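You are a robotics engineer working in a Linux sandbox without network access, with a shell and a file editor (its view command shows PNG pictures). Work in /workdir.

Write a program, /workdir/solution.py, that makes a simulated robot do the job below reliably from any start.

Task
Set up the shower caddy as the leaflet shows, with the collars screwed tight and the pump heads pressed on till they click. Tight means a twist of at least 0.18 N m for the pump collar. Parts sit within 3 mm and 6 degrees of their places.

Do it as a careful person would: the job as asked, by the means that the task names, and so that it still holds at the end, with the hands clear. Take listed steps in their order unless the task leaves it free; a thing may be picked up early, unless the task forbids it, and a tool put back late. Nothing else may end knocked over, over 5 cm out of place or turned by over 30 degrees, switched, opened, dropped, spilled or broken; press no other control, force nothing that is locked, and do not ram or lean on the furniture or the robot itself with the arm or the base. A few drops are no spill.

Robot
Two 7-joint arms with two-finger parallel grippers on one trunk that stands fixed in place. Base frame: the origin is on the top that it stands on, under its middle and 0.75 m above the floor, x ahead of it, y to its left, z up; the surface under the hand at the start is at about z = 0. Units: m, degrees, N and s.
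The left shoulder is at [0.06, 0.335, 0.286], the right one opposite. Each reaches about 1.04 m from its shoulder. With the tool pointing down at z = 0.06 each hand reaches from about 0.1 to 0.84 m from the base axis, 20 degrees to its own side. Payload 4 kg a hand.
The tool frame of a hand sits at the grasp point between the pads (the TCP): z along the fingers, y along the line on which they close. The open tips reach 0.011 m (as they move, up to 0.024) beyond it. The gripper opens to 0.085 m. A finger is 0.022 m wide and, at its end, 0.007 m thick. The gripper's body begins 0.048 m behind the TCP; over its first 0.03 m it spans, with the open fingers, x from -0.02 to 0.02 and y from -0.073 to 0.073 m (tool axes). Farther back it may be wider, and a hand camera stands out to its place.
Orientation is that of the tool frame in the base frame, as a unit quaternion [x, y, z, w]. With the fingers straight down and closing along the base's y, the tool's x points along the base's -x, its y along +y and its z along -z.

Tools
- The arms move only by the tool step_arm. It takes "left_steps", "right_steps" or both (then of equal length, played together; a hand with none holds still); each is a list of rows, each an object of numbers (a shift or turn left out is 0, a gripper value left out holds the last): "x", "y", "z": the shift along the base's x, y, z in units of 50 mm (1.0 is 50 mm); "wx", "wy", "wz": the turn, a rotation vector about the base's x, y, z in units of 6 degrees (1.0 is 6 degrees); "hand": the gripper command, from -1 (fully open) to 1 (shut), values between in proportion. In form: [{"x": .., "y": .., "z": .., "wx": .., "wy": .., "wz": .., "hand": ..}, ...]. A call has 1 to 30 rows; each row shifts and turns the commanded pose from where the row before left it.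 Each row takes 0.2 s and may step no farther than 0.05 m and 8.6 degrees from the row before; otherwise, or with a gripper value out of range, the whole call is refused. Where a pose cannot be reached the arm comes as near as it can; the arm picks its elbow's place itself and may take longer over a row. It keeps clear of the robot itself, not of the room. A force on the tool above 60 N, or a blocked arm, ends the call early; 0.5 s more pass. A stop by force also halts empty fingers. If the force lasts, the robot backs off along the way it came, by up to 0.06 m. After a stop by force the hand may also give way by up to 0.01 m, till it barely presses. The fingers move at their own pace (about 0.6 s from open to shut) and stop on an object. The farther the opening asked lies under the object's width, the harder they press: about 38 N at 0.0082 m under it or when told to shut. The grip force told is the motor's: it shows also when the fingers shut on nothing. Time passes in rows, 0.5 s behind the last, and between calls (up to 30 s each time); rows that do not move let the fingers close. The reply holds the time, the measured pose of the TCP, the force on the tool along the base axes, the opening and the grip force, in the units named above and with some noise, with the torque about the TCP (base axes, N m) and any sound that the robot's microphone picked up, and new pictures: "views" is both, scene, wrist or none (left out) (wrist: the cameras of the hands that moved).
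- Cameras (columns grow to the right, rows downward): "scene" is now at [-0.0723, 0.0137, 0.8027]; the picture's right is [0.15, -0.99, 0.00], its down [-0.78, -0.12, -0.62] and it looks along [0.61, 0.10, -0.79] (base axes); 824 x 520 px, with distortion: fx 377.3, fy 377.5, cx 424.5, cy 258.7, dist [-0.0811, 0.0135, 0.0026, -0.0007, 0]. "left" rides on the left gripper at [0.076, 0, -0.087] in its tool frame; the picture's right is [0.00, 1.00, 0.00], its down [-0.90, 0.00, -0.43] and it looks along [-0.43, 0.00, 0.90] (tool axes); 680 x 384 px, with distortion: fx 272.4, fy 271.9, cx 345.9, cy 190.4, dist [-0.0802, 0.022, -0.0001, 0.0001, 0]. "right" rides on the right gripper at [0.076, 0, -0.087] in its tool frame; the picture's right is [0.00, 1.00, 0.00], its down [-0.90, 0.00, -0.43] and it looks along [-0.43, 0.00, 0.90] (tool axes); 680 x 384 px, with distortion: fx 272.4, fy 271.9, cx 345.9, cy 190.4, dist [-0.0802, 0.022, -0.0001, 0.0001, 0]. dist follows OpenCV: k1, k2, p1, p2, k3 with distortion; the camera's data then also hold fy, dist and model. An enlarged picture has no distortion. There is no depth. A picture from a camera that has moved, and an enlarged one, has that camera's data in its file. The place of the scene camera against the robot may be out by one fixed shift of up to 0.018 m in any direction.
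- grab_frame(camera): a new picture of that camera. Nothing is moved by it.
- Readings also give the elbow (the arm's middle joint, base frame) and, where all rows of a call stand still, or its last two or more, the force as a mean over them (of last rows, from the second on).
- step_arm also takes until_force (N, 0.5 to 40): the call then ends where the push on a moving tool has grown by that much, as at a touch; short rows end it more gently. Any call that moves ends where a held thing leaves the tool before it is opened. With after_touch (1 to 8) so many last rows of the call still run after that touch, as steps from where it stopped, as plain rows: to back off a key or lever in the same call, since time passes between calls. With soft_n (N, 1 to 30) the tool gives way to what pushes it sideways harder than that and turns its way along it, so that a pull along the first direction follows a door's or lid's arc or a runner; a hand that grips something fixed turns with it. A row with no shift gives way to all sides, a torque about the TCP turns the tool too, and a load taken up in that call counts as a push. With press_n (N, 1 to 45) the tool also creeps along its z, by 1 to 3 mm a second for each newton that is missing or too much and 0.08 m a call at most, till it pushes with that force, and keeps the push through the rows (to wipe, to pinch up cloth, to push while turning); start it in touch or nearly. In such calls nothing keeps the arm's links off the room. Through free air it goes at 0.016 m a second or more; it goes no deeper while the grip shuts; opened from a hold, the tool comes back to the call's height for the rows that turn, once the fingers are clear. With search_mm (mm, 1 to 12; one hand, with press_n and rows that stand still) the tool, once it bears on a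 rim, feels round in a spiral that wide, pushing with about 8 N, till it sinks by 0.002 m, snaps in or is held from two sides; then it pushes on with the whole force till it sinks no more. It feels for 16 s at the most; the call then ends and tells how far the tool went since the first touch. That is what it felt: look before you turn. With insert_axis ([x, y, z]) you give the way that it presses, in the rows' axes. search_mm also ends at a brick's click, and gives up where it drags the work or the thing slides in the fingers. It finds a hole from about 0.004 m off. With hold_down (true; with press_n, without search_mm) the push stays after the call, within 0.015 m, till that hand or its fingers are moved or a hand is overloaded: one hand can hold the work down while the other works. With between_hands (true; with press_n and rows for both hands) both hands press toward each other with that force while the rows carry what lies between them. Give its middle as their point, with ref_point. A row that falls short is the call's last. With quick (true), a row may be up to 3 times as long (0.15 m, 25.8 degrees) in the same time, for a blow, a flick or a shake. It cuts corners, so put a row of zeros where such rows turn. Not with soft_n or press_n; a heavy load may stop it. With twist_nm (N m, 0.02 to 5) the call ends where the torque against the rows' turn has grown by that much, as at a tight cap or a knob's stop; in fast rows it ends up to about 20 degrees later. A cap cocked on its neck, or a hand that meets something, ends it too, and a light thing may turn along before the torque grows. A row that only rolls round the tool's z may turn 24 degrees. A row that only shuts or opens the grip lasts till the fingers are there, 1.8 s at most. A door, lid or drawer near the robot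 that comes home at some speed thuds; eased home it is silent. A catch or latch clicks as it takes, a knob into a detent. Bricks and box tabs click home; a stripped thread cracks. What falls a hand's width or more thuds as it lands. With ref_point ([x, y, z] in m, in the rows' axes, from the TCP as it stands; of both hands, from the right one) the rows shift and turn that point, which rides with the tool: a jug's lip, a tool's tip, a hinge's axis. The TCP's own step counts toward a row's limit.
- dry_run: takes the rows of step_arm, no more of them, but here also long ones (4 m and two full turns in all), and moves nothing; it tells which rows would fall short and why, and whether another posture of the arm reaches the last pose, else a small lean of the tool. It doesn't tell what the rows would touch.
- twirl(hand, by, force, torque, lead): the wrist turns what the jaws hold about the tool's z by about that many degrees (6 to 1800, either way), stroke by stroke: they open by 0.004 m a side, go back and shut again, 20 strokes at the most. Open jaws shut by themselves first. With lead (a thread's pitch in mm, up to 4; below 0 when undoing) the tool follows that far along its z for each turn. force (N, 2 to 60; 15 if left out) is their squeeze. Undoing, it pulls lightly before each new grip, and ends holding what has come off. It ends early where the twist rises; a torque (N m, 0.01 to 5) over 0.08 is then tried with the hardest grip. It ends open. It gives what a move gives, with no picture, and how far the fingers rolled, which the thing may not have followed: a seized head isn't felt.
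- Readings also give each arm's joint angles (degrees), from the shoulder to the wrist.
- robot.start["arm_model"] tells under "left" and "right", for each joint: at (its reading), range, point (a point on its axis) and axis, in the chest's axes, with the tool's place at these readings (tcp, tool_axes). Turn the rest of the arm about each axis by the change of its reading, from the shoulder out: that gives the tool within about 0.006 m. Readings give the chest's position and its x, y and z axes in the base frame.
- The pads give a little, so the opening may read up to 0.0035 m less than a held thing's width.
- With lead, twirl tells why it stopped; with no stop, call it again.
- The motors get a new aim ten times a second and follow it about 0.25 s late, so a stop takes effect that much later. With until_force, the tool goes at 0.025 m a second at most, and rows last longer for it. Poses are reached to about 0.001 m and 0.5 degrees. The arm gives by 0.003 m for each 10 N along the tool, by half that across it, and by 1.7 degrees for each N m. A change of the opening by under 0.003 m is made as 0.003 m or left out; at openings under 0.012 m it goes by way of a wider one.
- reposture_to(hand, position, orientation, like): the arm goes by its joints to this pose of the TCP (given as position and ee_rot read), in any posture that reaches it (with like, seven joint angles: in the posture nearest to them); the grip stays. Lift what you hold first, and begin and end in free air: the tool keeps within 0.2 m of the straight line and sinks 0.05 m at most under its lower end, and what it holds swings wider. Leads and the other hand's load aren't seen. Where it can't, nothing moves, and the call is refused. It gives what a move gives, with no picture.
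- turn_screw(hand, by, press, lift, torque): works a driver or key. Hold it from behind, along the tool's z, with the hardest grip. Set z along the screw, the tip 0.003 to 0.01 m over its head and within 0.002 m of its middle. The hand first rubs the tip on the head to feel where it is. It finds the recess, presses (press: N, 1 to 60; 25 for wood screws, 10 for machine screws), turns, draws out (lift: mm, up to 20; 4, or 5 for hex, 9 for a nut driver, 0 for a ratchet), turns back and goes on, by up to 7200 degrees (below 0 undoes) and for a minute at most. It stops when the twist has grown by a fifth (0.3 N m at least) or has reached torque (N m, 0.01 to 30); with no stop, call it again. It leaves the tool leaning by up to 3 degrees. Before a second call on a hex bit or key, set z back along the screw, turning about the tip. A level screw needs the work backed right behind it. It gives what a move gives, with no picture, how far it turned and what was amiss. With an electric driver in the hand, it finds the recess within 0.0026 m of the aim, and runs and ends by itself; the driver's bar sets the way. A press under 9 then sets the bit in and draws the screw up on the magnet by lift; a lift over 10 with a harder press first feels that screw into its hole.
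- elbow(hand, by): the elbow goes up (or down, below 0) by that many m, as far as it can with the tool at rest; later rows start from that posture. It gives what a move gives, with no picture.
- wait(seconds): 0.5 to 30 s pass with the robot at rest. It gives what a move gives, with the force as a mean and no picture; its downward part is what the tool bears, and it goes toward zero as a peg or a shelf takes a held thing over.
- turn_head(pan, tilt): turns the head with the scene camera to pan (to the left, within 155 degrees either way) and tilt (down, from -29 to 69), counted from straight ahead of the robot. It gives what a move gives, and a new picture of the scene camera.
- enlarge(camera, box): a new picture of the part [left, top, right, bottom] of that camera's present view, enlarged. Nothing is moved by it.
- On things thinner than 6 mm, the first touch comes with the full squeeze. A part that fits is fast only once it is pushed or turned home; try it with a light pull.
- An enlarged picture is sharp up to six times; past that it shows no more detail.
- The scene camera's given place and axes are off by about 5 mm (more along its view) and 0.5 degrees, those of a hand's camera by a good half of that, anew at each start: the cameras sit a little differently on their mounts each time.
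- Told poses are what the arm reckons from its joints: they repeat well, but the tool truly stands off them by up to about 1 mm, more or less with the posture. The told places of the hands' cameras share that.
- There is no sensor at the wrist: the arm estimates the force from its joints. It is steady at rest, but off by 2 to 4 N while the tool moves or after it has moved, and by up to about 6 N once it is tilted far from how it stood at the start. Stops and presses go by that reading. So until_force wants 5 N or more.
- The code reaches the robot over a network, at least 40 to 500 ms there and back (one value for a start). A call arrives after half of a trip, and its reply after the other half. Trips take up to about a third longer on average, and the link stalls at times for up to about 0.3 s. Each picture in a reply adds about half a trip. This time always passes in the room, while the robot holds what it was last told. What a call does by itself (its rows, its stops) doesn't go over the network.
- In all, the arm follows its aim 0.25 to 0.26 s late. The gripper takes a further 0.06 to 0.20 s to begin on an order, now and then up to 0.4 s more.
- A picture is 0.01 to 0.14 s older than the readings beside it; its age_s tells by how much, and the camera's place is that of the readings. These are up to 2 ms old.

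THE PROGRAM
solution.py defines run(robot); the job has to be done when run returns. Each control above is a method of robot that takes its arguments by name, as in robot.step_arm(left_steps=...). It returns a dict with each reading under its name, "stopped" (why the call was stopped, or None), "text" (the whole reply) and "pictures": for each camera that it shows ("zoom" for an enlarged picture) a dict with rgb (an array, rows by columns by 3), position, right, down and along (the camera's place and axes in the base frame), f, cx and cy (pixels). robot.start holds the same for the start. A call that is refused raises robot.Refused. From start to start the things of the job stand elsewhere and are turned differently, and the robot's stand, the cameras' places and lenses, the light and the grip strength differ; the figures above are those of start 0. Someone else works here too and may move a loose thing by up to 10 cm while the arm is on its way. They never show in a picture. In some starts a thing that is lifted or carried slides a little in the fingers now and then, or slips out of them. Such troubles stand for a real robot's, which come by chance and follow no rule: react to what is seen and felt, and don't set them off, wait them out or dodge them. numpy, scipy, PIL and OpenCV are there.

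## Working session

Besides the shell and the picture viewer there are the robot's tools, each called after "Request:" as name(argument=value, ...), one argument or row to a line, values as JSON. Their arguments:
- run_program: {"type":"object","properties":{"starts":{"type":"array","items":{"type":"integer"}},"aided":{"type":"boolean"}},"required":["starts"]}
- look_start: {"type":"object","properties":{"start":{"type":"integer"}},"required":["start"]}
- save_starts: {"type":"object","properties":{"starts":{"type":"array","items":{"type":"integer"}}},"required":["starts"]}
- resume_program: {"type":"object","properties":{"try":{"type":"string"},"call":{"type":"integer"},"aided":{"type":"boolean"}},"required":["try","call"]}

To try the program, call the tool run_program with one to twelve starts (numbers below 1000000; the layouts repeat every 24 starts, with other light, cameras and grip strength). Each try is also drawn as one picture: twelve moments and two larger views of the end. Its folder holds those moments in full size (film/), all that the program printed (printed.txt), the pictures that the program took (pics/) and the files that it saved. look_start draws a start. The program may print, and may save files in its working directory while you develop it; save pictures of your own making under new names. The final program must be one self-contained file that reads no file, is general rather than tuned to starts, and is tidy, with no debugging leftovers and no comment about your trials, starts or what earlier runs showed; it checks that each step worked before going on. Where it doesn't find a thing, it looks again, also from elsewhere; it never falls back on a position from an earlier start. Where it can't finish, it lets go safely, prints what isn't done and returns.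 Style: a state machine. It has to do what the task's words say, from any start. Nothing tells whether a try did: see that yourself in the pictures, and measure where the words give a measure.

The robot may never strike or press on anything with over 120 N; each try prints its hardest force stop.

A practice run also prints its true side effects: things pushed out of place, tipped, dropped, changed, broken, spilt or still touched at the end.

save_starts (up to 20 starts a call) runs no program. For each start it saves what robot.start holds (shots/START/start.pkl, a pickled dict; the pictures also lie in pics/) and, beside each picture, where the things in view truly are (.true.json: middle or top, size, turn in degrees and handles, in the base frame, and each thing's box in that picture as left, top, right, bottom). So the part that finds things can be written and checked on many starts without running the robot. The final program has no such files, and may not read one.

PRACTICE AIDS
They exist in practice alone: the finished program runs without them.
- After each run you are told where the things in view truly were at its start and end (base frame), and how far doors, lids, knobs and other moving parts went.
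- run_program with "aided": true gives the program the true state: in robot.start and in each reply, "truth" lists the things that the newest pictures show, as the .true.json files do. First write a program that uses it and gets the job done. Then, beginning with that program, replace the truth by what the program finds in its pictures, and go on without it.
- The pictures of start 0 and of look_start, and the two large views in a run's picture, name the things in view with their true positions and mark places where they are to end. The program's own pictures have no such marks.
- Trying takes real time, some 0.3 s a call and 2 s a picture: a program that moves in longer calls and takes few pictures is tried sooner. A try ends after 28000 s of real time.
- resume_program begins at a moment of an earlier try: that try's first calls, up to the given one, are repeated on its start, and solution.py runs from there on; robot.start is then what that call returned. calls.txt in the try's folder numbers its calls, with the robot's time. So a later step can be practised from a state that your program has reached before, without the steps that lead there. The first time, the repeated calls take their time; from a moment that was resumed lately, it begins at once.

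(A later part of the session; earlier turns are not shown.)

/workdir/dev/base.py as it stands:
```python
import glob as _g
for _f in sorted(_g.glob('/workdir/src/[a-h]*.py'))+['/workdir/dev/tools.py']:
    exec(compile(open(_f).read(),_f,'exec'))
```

View /workdir/scratch/e.png

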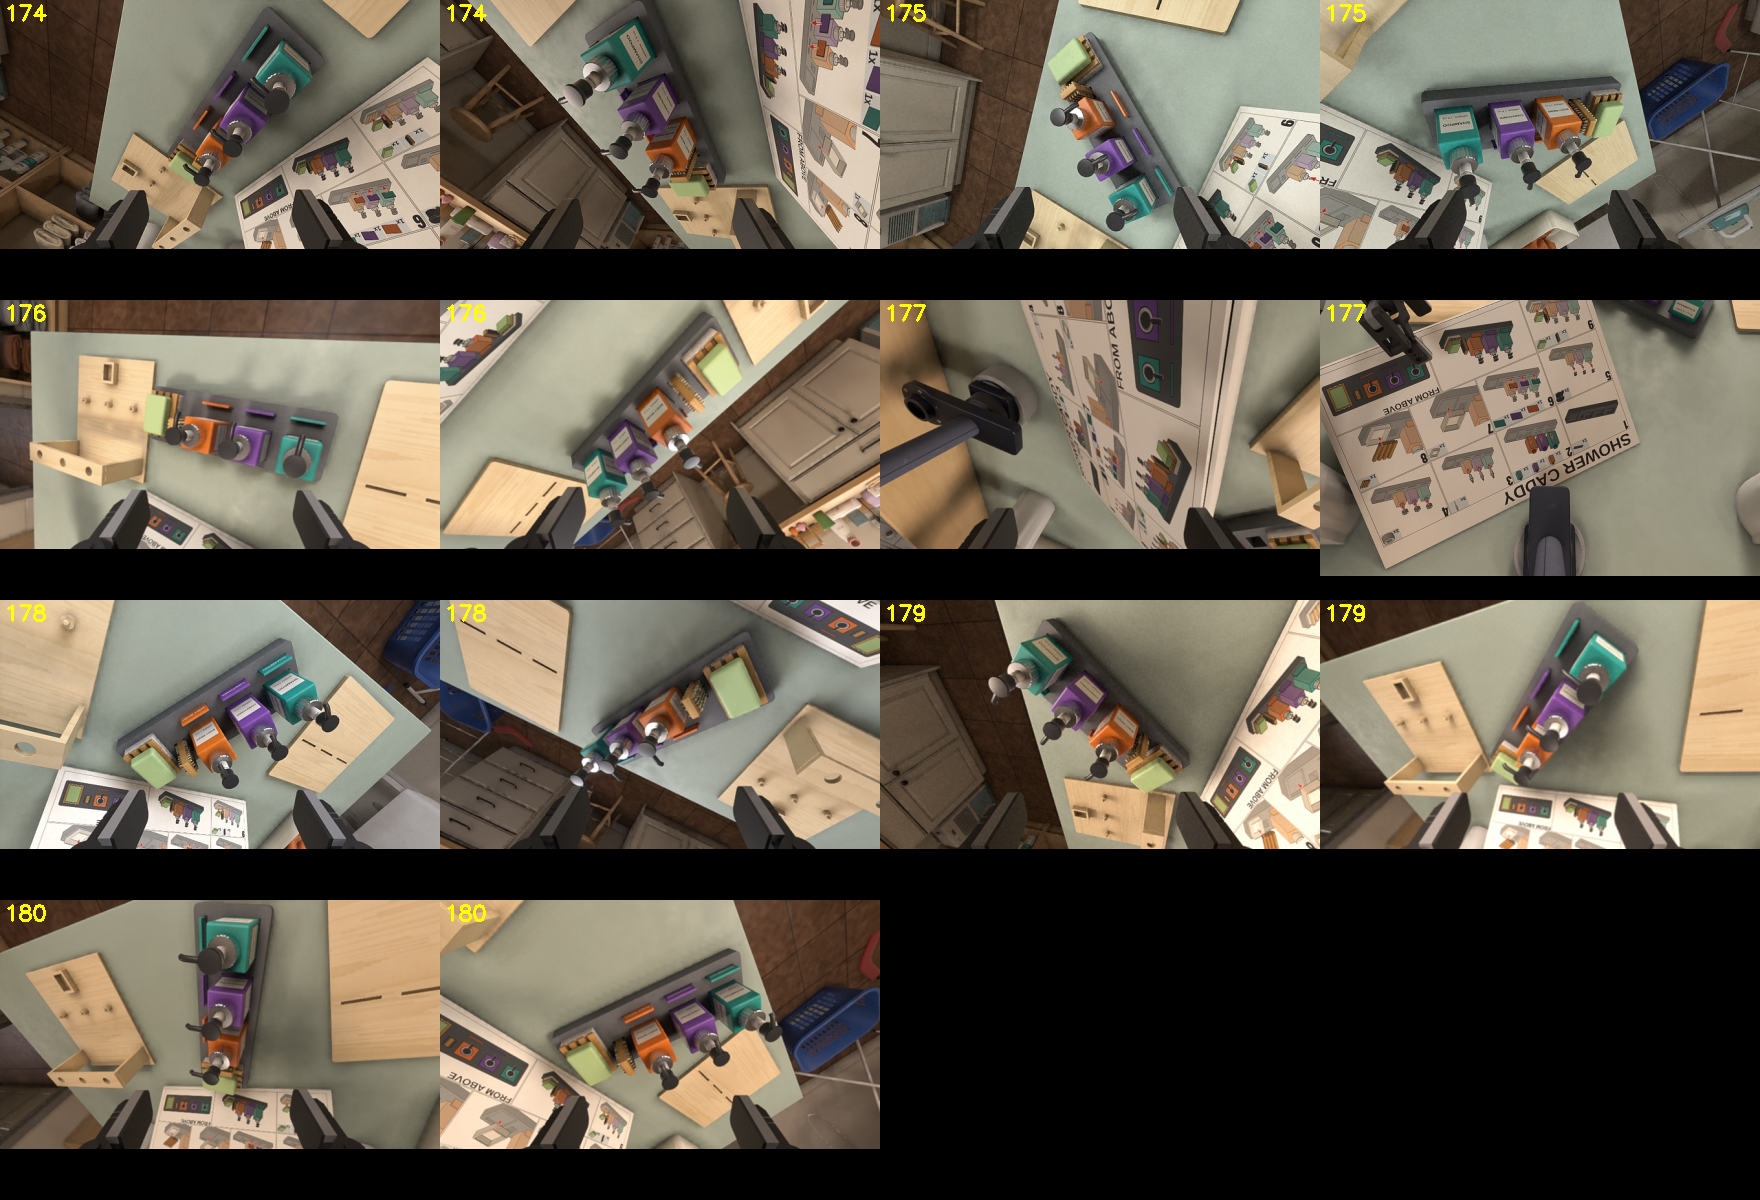

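```bash
cd /workdir; cat scratch/a.txt | tail -20; ls -la scratch/state_059_start177.pkl; cmp solution.py scratch/final_v6.py && echo same; wc -l src/* solution.py; cat dev/t19.py; cat dev/rebuild.py
```

```text
same
   292 src/a_geometry.py
   295 src/b_models.py
   282 src/c_vision.py
   396 src/d_search.py
   210 src/e_robot.py
   519 src/f_planning.py
   385 src/g_world.py
   630 src/h_job.py
  3009 solution.py
  6018 total
exec(open('/workdir/dev/rebuild.py').read().split("if __name__")[0])
c=Clean('057_start163'); job,w=c.job,c.w
print('survey',P(w.caddy.pose))
for cam in c.cams: d=difference(cam.mount,np.eye(4)); print(' mount',(d[:3]*1000).round(1),np.degrees(d[3:]).round(2))
c.done(11)
def views(ns):
    out=[]
    for n in ns:
        p=pic([x for x in c.idx if x[0]==n][0][2]); scene=p['position'][2]>0.7
        out.append(c.view(n,keep=scene and n not in (458,459,460)))
    return out
def wide(vs):
    st=[w.caddy.pose@at(x,y,yaw=a) for x in (-4,0,4) for y in (-8,-4,0,4,8) for a in (-2,0,2)]
    return w.sight(w.caddy,vs,(5,5,0.5,0.1,0.1,2),st)
def track(ns,extra=None):
    vs=views(ns); c.rig.glance=lambda p:(print('   glance'),c.view(extra,keep=True))[1]
    near=w.sight(w.caddy,vs,(1.5,1.5,0.5,0.1,0.1,0.5)); f=None
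    try: w.track_caddy(vs)
    except Exception as e: print('   ',repr(e))
    print(ns,'near',F(near),'\n      ->',P(w.caddy.pose),'| wide',F(f))
track([320]); track([356]); track([387]); job.steps[11].part=p=[p for p in job.loose_parts if p.name=='head'][0]; w.placed.append(p); p.pose=w.caddy.pose@job.steps[11].seat; job.steps[11].fast=True
track([405,408,410]); track([437])
st=job.steps[12]; st.part=p=[p for p in job.loose_parts if p.name=='teal plate'][0]; w.placed.append(p); p.pose=w.caddy.pose@st.seat
print('445 wide',F(wide(views([445]))))
track([451,453,455],456); track([458,459,460]); track([486,490,492]); track([510]); track([513]); print('521 wide',F(wide(views([521])))); track([543]); track([571]); track([684,687,691])
# rebuild the world of a clean (unlogged) run from its pictures
import os; os.environ['OMP_NUM_THREADS']='1'
exec(open('/workdir/dev/base.py').read())
import json, pickle, sys, glob, time
sys.path.insert(0,'/workdir/dev'); from shots import index
class FR:
    Refused=KeyError
    def __init__(s,start): s.start=start
def pic(path):
    d=json.load(open(path[:-4]+'.json')); d['rgb']=cv2.imread(path)[...,::-1].copy(); return d
class Clean:
    def __init__(s,run):
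        s.run=run; s.idx=index(run); layout=int(run.split('start')[1])%24
        start=pickle.load(open(f'/workdir/shots/{layout}/start.pkl','rb'))
        s.start=start; s.job=job=Job(FR(start)); s.w=job.world; s.rig=job.rig
        for a in s.rig.arms: s.put(a,a.home)
        f=f'/workdir/scratch/state_{run}.pkl'
        if not os.path.exists(f): s.survey(); pickle.dump(([(t.pose,t.sure) for t in s.w.fixtures+s.w.parts],[(c.mount,c.table) for c in s.cams],s.w.table.sides),open(f,'wb'))
        things,cams,sides=pickle.load(open(f,'rb')); w=s.w
        for t,(p,u) in zip(w.fixtures+w.parts,things): t.pose,t.sure=p,u
        for c,(m,t) in zip(s.cams,cams): c.mount[:]=m; c.table=t
        w.tray.shape=tray_shape(); w.unknown=Solids(); w.table=Table.__new__(Table); w.table.sides=sides; job.surveyed=True
        w.first_view=s.view(5); w.first_view.robot+=solids_of(w.parts)
    @property
    def cams(s): return [s.rig.scene]+[a.camera for a in s.rig.arms]
    def put(s,a,tool): a.tool=tool; a.elbow=a.kinematics.elbows(tool); a.joints=a.kinematics.solve(tool)[0]
    def view(s,n,arm=None,keep=False):
        p=pic([x for x in s.idx if x[0]==n][0][2]); pos=np.array(p['position'])
        if not keep:
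            for a in s.rig.arms: s.put(a,a.home)
        if pos[2]>0.7 and pos[0]<0.1: v=View(p,s.rig.scene,s.rig.solids); v.n=n; v.arm=None; return v
        told=View(p,Camera()).told
        if arm is None:
            if s.job.surveyed:
                arm=max(s.rig.arms,key=lambda a:sum(np.prod(edge_support(t.shape,t.pose,[View(p,a.camera)],solids_of(s.w.others(t)))) for t in s.w.others()))
            else: arm=min(s.rig.arms,key=lambda a:posture_cost(a.kinematics,(told@inverse(a.told_mount))[None])[0])
        s.put(arm,told@inverse(arm.told_mount)); v=View(p,arm.camera,s.rig.solids); v.n=n; v.arm=arm; return v
    def survey(s):
        ns=[x[0] for x in s.idx]; scene=[i for i,x in enumerate(s.idx) if i>6 and json.load(open(x[2][:-4]+'.json'))['position'][2]>0.7]
        ns=ns[:scene[0]-1]; head,extra,tail=ns[:14],ns[14:-10],ns[-10:]; q=head+tail; w=s.w
        s.rig.overview=lambda:s.view(q.pop(0)); s.rig.glance=lambda p:s.view(q.pop(0)); s.rig.shoot=lambda a,p:s.view(q.pop(0),a)
        def look(m,r,d,sl,arms=None,**k):
            if arms: w.views.append(s.view(q.pop(0),arms[0]))
            elif extra: w.views.append(s.view(extra.pop(0)))
        w.look=look; w.survey_fixtures(); w.survey_parts()
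    def done(s,count,order=None):
        for st in s.job.steps[:count]:
            st.part=[p for p in s.job.loose_parts if p.name==st.kind.name][0]; s.w.placed.append(st.part)
            st.part.pose=s.w.caddy.pose@st.seat; st.fast=bool(st.fastening); st.done=True; st.part.sure=True
def P(p): return 'None' if p is None else f"{(p[:3,3]*1000).round(1).tolist()} y{heading(p[:3,0]):.1f} t{angle_between(p[:3,2],Z):.1f}"
def F(f): return f and f'{P(f.pose)} p{f.support:.2f} c{f.colour:.2f} e{f.edge:.2f} s{f.score:.2f} seen{f.seen:.1f}'
if __name__=='__main__' and len(sys.argv)>1 and sys.argv[0].endswith('rebuild.py'):
    c=Clean(sys.argv[1])
    for t in c.w.fixtures[:4]+[p for p in c.w.parts if p.name in('head','orange bottle')]: print(t.name,P(t.pose),t.sure)ls: cannot access 'scratch/state_059_start177.pkl': No such file or directory
```

```bash
cd /workdir; cat src/g_world.py
```

```text
# -------------------------------------------------- what is known of the table

CEILING = Solids(frame((0.5, 0, 0.135)), (0.9, 0.9, 0.135), [False])  # over all things, till the tall ones are known
MEMORY = 22  # how many pictures a search keeps


def levelled(pose, height):
    return frame(np.r_[pose[:2, 3], height], turn(Z, heading(pose[:3, 0])))


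class World:
    """The things on the table, and the ways and looks that keep them known."""

    def __init__(self, rig, parts):
        self.rig, self.parts = rig, parts
        self.caddy = Thing("caddy", caddy_shape(), UPRIGHT)
        self.rack = Thing("rack", rack_shape(), UPRIGHT)
        self.tray = Thing("tray", tray_shape(), UPRIGHT)
        self.leaflet = Thing("leaflet", leaflet_shape(), np.array([np.eye(3), turn(Y, -99.5)]))
        self.tub = Thing("tub", tub_shape(), UPRIGHT)
        self.fixtures = [self.caddy, self.rack, self.tray, self.leaflet, self.tub]
        self.placed = []  # the parts that ride with the caddy
        self.views = []  # pictures taken since anything was last moved
        self.unknown, self.table = CEILING, None
        self.first_view = None  # the scene before anything was touched

    def others(self, *things):
        return [thing for thing in self.fixtures + self.parts if thing.pose is not None and thing not in things]

    def obstacles(self, *without):
        return solids_of(self.others(*without)) + self.unknown + self.rig.body

    def space(self, arm, *without):
        """The room that an arm has once the other is parked."""
        other = self.rig.other(arm)
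        return Space(arm, self.obstacles(*without) + other.solids_at(other.home))

    def move_caddy(self, pose):
        for part in self.placed:
            part.pose = pose @ inverse(self.caddy.pose) @ part.pose
        self.caddy.pose = pose

    def park(self, arm):
        """Bring an arm home; where no way is found it feels its way upward first."""
        if arm.parked:
            return
        if not self.travel(arm, arm.home, tries=200):
            way = dense(arm.tool, raised(arm.tool, max(0.38 - arm.tool[2, 3], MM)))
            if arm.load and self.space(arm, arm.load).room(way, arm.opening) < 0 or arm.feel(way[-1], Z):
                raise Setback(f"the {arm.name} arm has no clear way back")
            if not self.travel(arm, arm.home, tries=200):
                arm.reposture(arm.home)
        if np.abs(arm.joints - arm.kinematics.solve(arm.home)[0]).max() > 25:
            with contextlib.suppress(arm.robot.Refused):
                arm.reposture(arm.home)

    def park_both(self):
        for arm in sorted(self.rig.arms, key=lambda arm: (bool(arm.load), arm.tool[2, 3])):
            self.park(arm)

    def travel(self, arm, goal, opening=None, tries=40):
        """Go to a pose round all known things; the other arm parks if it is idle. False if there is no way."""
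        other = self.rig.other(arm)
        if goal is not arm.home and not other.load:
            self.park(other)
        if opening and abs(opening - arm.width) > 3 * MM and self.space(arm).room(arm.tool[None], opening) < 1:
            self.park(arm)  # the fingers have no room to open or shut where they are
        arm.raise_elbow(0.02)
        space = Space(arm, self.obstacles(arm.load) + other.solids)
        route = plan_route(space, arm.tool, arm.joints, goal, opening or arm.opening, arm.load_points, tries)
        if route:
            for poses in route.legs or [[]]:
                arm.follow(poses, opening)
                arm.raise_elbow(0.04)
        return bool(route)

    def look(self, middle, radius, distance, slants, arms=None, probes=None, variety=0.0, ignore=()):
        """Add a picture of a place from a new side."""
        probes = dome(middle, 0.4 * radius) if probes is None else probes
        taken = [view.pose for view in self.views if norm(view.eye - middle) < 1.3 * distance
                 and view.contains(view.project(probes)[0]).mean() > 0.7]
        arms = arms or [arm for arm in self.rig.arms if arm.load] or self.rig.arms
        busy = sum((arm.solids for arm in self.rig.arms if arm.load and arm not in arms), Solids())
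        hiders = solids_of(self.others(*ignore)) + self.rig.body + busy
        options = (viewpoints(arm, self.space(arm, arm.load) + busy.grown(0.02), hiders, middle, probes, distance, slants,
                              taken, variety) for arm in arms)
        for _, arm, tool in itertools.islice(heapq.merge(*options, key=lambda option: option[0]), 8):
            if self.travel(arm, tool, None if arm.load else OPEN, tries=10):
                self.views.append(self.rig.shoot(arm, dome(middle, radius)))
                return

    def find_fixture(self, thing, views, count, rejected=()):
        """The best finding of a fixture on the table, clear of the others and of some rejected places, or None."""
        others, clear = self.others(thing), 0.35 * np.ptp(thing.shape.hull[:, :2], axis=0).min()

        def barred(points):
            taken = (solids_of(others).distances(points * (1, 1, 0)) < clear).any(0)
            return taken | close_to(points, rejected, clear) | (self.table.inset(points) < 0.02)

        return find(thing, views, others, self.table, count, barred, [] if thing.last is None else [thing.last])

    def place_flat_fixtures(self, views, count):
        for thing in self.fixtures:
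            thing.lose()
        for thing in self.fixtures[:3]:
            finding = self.find_fixture(thing, views, count)
            if finding is None:
                raise Setback(f"the {thing.name} is not to be seen")
            thing.pose = finding.pose

    def place_obstacle(self, thing, overview, enough):
        """Try the likely places of a thing in turn, with a hand's look at each, till its edges fit well enough."""
        findings, rejected = [], []
        for attempt in range(8):
            finding = self.find_fixture(thing, self.views + [overview], 8, rejected)
            if finding is None:
                break
            findings.append(finding)
            if finding.support > enough:
                break
            middle = apply(finding.pose, thing.shape.middle)
            if attempt % 2:
                rejected.append(middle)
            else:
                self.look(middle, thing.shape.radius + 0.08, 0.48, (3, 15, 28, 40))
        if not findings:
            raise Setback(f"the {thing.name} is not to be seen")
        thing.pose = max(findings, key=lambda finding: finding.support).pose

    def calibrate(self, views, hiders=Solids(), **options):
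        flat = self.fixtures[:3]
        for thing, pose in zip(flat, calibrate([(t.shape, t.pose) for t in flat], views, hiders, **options)):
            thing.pose = pose

    def survey_fixtures(self):
        """Find the caddy, the boards and what else stands about, and correct the cameras' mounts by them."""
        rig, flat = self.rig, self.fixtures[:3]
        self.views, self.unknown, overview = [], CEILING, rig.overview()
        self.tray.shape = tray_shape(stocked=True)
        rig.scene.balance([overview], RANDOM.uniform((0.1, -0.55, 0), (0.7, 0.55, 0), (6000, 3)))
        self.table = Table(overview)
        self.place_flat_fixtures([overview], 5)
        rough = [thing.middle * (1, 1, 0) + 0.03 * Z for thing in flat]
        first_guess, glances = self.caddy.pose, [rig.glance(dome(place, 0.19)) for place in rough]
        glances += [rig.shoot(arm, dome(arm.kinematics.shoulder * (2, 1.5, 0), 0.3)) for arm in rig.arms]
        for arm, board in zip(rig.arms, sorted(rough[1:], key=lambda place: -place[1])):
            for place, slants in ((rough[0], (3, 12, 22)), (board, (3, 12, 22)), (board, (25, 33)), (board, (25, 33))):
                self.look(place, 0.17, 0.48, slants, [arm], ignore=flat)
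            arm.camera.balance([view for view in self.views if view.camera is arm.camera], self.table.bare)
        self.place_flat_fixtures(self.views, 4)
        self.calibrate(self.views)
        rig.scene.mount[:3, 3] += overview.told[:3, :3].T @ (self.caddy.pose - first_guess)[:3, 3]
        self.calibrate(self.views + [overview], reaches=(16, 12, 8, 5, 3))
        self.views += glances
        self.calibrate(self.views)
        self.table, self.first_view = Table(overview), overview
        self.place_obstacle(self.leaflet, overview, 0.55)
        self.place_obstacle(self.tub, overview, SURE)
        for thing in flat:
            search = Search(thing, self.views, Surroundings(thing.shape, self.others(thing)), thing.middle, 0.01)
            if search.polished(thing.pose).support < 0.5:
                raise Setback(f"the {thing.name} is not where it seemed to be")
        self.unknown = Solids(frame((0.5, 0, 0.08)), (0.9, 0.9, 0.08), [False])
        for arm in rig.arms[::-1]:
            for _ in range(3):
                self.look(self.caddy.middle, 0.17, 0.32, (10, 22, 33), [arm], variety=3, ignore=flat)
        self.calibrate(self.views)
        self.tray.shape = tray_shape()

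    def survey_parts(self):
        """Note where the parts are: those with holders by their holders, the others by their looks."""
        holders = {"tube": [self.rack.pose @ at(0, y, 116) for y in (-75, 0, 75)],
                   "head": [self.rack.pose @ at(125, y, 22) for y in (-75, 0, 75)]}
        slots = [self.tray.pose @ at(0, y, 4, 90) for y in (-75, 0, 75)]
        for part in self.parts:
            if part.name in holders:
                part.pose, part.sure = holders[part.name].pop(), True
            elif part.name.endswith("plate"):
                around = Surroundings(part.shape, self.others())
                findings = [Search(part, self.views, around, apply(slot, part.shape.middle), 0.005).judge(slot)
                            for slot in slots]
                part.pose, part.sure = max(findings, key=lambda finding: finding.colour).pose, True
        for part in sorted(self.parts, key=lambda part: (part.name == "collar", -part.shape.radius)):
            if part.pose is None:
                self.note(part, find(part, self.views, self.others(), self.table, 8))
        self.unknown = Solids()
        self.first_view.robot += solids_of(self.parts)  # these hide what lay behind them
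        for arm in self.rig.arms:
            for x in (-80, 100):
                self.look(apply(self.caddy.pose, np.array([x, 0, CADDY_TOP]) * MM), 0.11, 0.2, (10, 22, 33), [arm],
                          variety=3, ignore=[self.caddy])
        self.calibrate(self.views, solids_of(self.others(*self.fixtures[:3])), reaches=(3, 2, 1.5, 1.5))

    def review(self):
        """Start afresh with the scene camera's pictures of the caddy and the boards, the arms out of the way."""
        self.park_both()
        self.views = [self.rig.glance(dome(thing.middle, 0.19)) for thing in self.fixtures[:3]]
        self.track_caddy(self.views)

    def track_caddy(self, views):
        """Follow the caddy's small shifts. It counts as having slid farther only where that fits clearly better."""
        caddy, doubt = self.caddy, (1.5, 1.5, 0.5, 0.1, 0.1, 0.5)
        near = self.sight(caddy, views, doubt)
        if near.seen < 0.18 or near.support < 0.3:  # the hand and its load may hide nearly all of it
            views = [*views, self.rig.glance(dome(caddy.middle, 0.19))]
            near = self.sight(caddy, views, doubt)
        slides = [at(x) for x in (-18, -12, -6, 6, 12, 18)]
        if near.support < 0.55:
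            slides += [at(y=y, yaw=yaw) for y in range(-10, 11, 4) for yaw in (-2.5, 0, 2.5)]
        far = self.sight(caddy, views, (5, 5, 0.5, 0.1, 0.1, 2), [near.pose @ slide for slide in slides])
        finding = far if far.support > near.support + 0.08 else near
        if finding.support < 0.3 and finding.seen > 0.03:
            self.relocate_caddy()
            raise Setback("the caddy is not where it was")
        self.move_caddy(levelled(finding.pose, 0))

    def relocate_caddy(self):
        """Find the caddy anew, with all that it holds."""
        self.views, riders = [], [self.caddy, *self.placed]
        self.unknown = Solids(frame(self.caddy.middle), (0.27, 0.27, 0.16), [True])
        try:
            for slants in ((3, 12, 22), (22, 33), (22, 33)):
                self.look(self.caddy.middle, 0.27, 0.45, slants, ignore=riders)
        finally:
            self.unknown = Solids()
        finding = find(self.caddy, self.views, self.others(*riders), self.table, 4)
        if finding is None or finding.support < 0.2:
            raise Setback("the caddy is not to be seen")
        self.move_caddy(levelled(finding.pose, 0))

    def note(self, part, finding):
        plausible = finding is not None and finding.plausible
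        part.pose = finding.pose if plausible else None
        part.sure = plausible and (finding.support * min(finding.seen / 0.85, 1)
                                   > (SURE if finding.score > part.shape.chance_score else 0.6))

    def examine(self, part):
        """Look at a supposed part closely from two sides, and from a third if need be, and find its pose anew."""
        middle, radius, poses = part.middle, part.shape.radius, [part.pose]
        self.look(middle, 1.3 * radius + 0.015, 0.22 + radius, (3, 12, 22, 33), ignore=[part])
        for slants in ((22, 33, 45), (22, 33, 45, 55)):
            self.look(middle, 1.3 * radius + 0.015, 0.22 + radius, slants, ignore=[part])
            self.views.append(self.rig.glance(dome(middle, 1.3 * radius)))
            search = Search(part, self.views, Surroundings(part.shape, self.others(part)), middle, max(0.25 * radius, 0.008))
            poses += [search.best(poses[-1:]).pose] + [search.best(heed=heed).pose for heed in (1, 0.4, 0.1)]
            finding = max(map(search.polished, poses), key=lambda finding: finding.merit)
            if not finding.plausible or finding.support > SURE + 0.13:
                break
            poses = [finding.pose]
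        self.note(part, finding)
        return finding

    def unseen(self, hints):
        """Points of the table that no picture shows, with how likely a lost part is to lie at each."""
        grid = np.array(list(itertools.product(spaced(0.05, 1.0, 0.02), spaced(-0.8, 0.8, 0.02), [0.02, 0.045])))
        solids = solids_of(self.others()) + self.rig.body
        grid = grid[(self.table.inset(grid) > 0) & (solids.distances(grid).min(0) > 0.005)]
        worth = np.max([np.exp(-norm((grid - hint)[:, :2]) / 0.12) for hint in hints], 0)
        for view in self.views:
            pixels, depths = view.project(grid)
            shown = view.contains(pixels, 10) & (view.focal[0] / depths > 600)
            shown[shown] = ~(solids + view.robot).hide(view.eye, grid[shown])
            worth[shown] *= 0.1
        return grid, worth

    def explore(self, hints):
        """Look at the likeliest stretch of the table that has not been seen."""
        grid, worth = self.unseen(hints)
        near = norm(grid[:, None] - grid[np.argsort(-worth)[:150]]) < 0.11
        best = near[:, (worth @ near).argmax()]
        probes = grid[RANDOM.choice(np.flatnonzero(best), 40, p=worth[best] / worth[best].sum())]
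        self.look(probes.mean(0), 0.18, 0.38, (3, 15, 28, 42), probes=probes)
        self.views = self.views[-MEMORY:] + [self.rig.glance(dome(probes.mean(0), 0.2))]

    def seek(self, part, seats):
        """Make sure of a missing or doubtful part: where it was, where it may have fallen, then where no one looked."""
        if part.pose is not None:
            self.examine(part)
            if part.sure:
                return True
        part.pose, rejected, hiders = None, [], Solids()
        self.park_both()
        if part.last is None:
            hints, guesses, stills = [self.rack.middle, self.tray.middle], [], []
        else:
            hints, guesses, now = [part.last[:3, 3] * (1, 1, 0)], [part.last, *seats], self.rig.overview()
            stills = [unchanged(before, now) for before in (self.first_view, part.scene) if before]
        self.views += [self.rig.glance(dome(hint, 0.2)) for hint in hints]

        def barred(points):
            return np.any([close_to(points, rejected, 0.02), *(still(points, hiders) for still in stills)], 0)

        for attempt in range(10):
            if attempt == 2:  # it is not in the scene camera's plain view
                hiders = solids_of(self.others())
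            self.note(part, find(part, self.views, self.others(), self.table, 6, barred, guesses))
            if part.pose is not None:
                rejected.append(part.middle)
                self.examine(part)
                if part.sure:
                    return True
            part.pose = None
            self.explore(hints)
        return False

    def sight(self, thing, views, doubt, starts=None, axes=None, reaches=(4, 2.5, 1.5, 1.2)):
        """The best fit of a thing to some pictures, starting from where it should be or from each of some poses."""
        shape, around = thing.shape, Surroundings(thing.shape, self.others(thing))
        trials = [(thing.pose, reaches[-2:])] + [(start, reaches) for start in ([thing.pose] if starts is None else starts)]
        poses = [refine(shape, start, views, around.solids, doubt, steps, axes) for start, steps in trials]
        (support, seen), pose = max(((edge_support(shape, pose, views, around.solids), pose) for pose in poses),
                                    key=lambda pair: pair[0])
        finding = Search(thing, views, around, apply(pose, shape.middle), 0.002).judge(pose)
        return replace(finding, support=support, seen=seen)

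    def misalignment(self, upper, lower):
        """How much farther than supposed one thing stands beside another, and the doubt that is left.

        Each picture that shows both tells this across its line of sight, however its camera sits.
        """
        stiffness, force = np.eye(2) / (1.2 * MM) ** 2, np.zeros(2)
        for view in self.views:
            across = unit(np.cross(upper.middle - view.eye, Z))
            axes, shifts = np.c_[across, np.cross(Z, across), Z], []
            for thing in (upper, lower):
                starts = shifted(thing.pose, np.outer((-2, 0, 2), MM * across))
                finding = self.sight(thing, [view], (2, 0.01, 2, 0.01, 0.01, 0.01), starts, axes, (2.5, 1.5, 1.2, 1.2))
                if finding.support > 0.38:
                    shifts.append((finding.pose - thing.pose)[:3, 3] @ across)
            if len(shifts) == 2:
                stiffness += np.outer(across[:2], across[:2]) / (0.4 * MM) ** 2
                force += across[:2] * (shifts[1] - shifts[0]) / (0.4 * MM) ** 2
        return np.r_[np.linalg.solve(stiffness, force), 0], np.linalg.eigvalsh(stiffness)[0] ** -0.5

    def check_way_up(self, part, views):
        """Catch a part that has been taken for its likeness on its head."""
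        if upset_odds(part.shape, part.pose, views, solids_of(self.others(part))) > UPSET:
            part.pose = part.pose @ part.shape.upset
            for arm in self.rig.arms:
                if arm.load:
                    arm.hold = inverse(arm.tool) @ part.pose
            raise Setback("it is the other way up")

    def fit_load(self, arm, views, wobble):
        """How the load sits in the fingers. It counts as having slid only where that fits clearly better."""
        part, axes, play = arm.load, arm.tool[:3, :3], (3, 0.4 + wobble / 10, 3, wobble, 5, wobble)
        firm = self.sight(part, views, np.full(6, 0.3), axes=axes, reaches=(2, 1.5, 1.2))
        slides = np.array([(x, 0, z, 0, tilt, 0) for x, z, tilt in
                           itertools.product((-6, 0, 6), (-6, 0, 5, 10, 16), (-8, 0, 8))])
        starts = arm.tool @ arm.slid(slides + RANDOM.normal(size=slides.shape) * (0, 0, 0, wobble, 0, wobble / 2))
        loose = self.sight(part, views, play, [part.pose, *starts], axes)
        loose = self.sight(part, views, play, [loose.pose], axes, (2, 1.5, 1.2))
        return loose if loose.support > firm.support + 0.06 else firm

    def search_load(self, arm, views):
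        """The best finding of a load that may have turned any way round between the pads."""
        part = arm.load
        search = Search(part, views, Surroundings(part.shape, self.others(part)), (arm.tool @ arm.pad)[:3, 3],
                        0.6 * part.shape.radius)
        starts = arm.tool @ arm.slid([(x, 0, z, 0, tilt, 0) for x, z, tilt in
                                      itertools.product((-10, 0, 10), (-10, 0, 10, 20), range(-180, 180, 8))])
        return search.fitted(search.best(starts[np.argsort(-search.scores(starts, 0))[:50]]).pose, False)

    def sight_load(self, arm, views, wobble, wary):
        """Measure the load in the fingers; in any doubt the other hand's camera looks at it too, from two sides."""
        part, other = arm.load, self.rig.other(arm)
        finding, cloud, radius = self.fit_load(arm, views, wobble), apply(part.pose, part.shape.cloud), part.shape.radius
        if wary or finding.support < SURE + 0.05 or norm(apply(finding.pose, part.shape.cloud) - cloud).max() > 3 * MM:
            views = self.views = list(views)
            for _ in range(2):
                self.look(part.middle, 1.2 * radius + 0.02, 0.24 + radius, (45, 60, 72), [other], thinned(cloud, 30),
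                          ignore=[part])
            self.park(other)
            finding = self.fit_load(arm, views, wobble)
        if finding.support < SURE:
            turned = self.search_load(arm, views)
            finding = turned if turned.fits and turned.support > finding.support + 0.15 else finding
        part.sure = finding.support > 0.25
        if not part.sure:
            raise Setback("it does not show in the fingers as it should")
        part.pose, arm.hold = finding.pose, inverse(arm.tool) @ finding.pose
        if finding.support > SURE:
            self.check_way_up(part, views)
```

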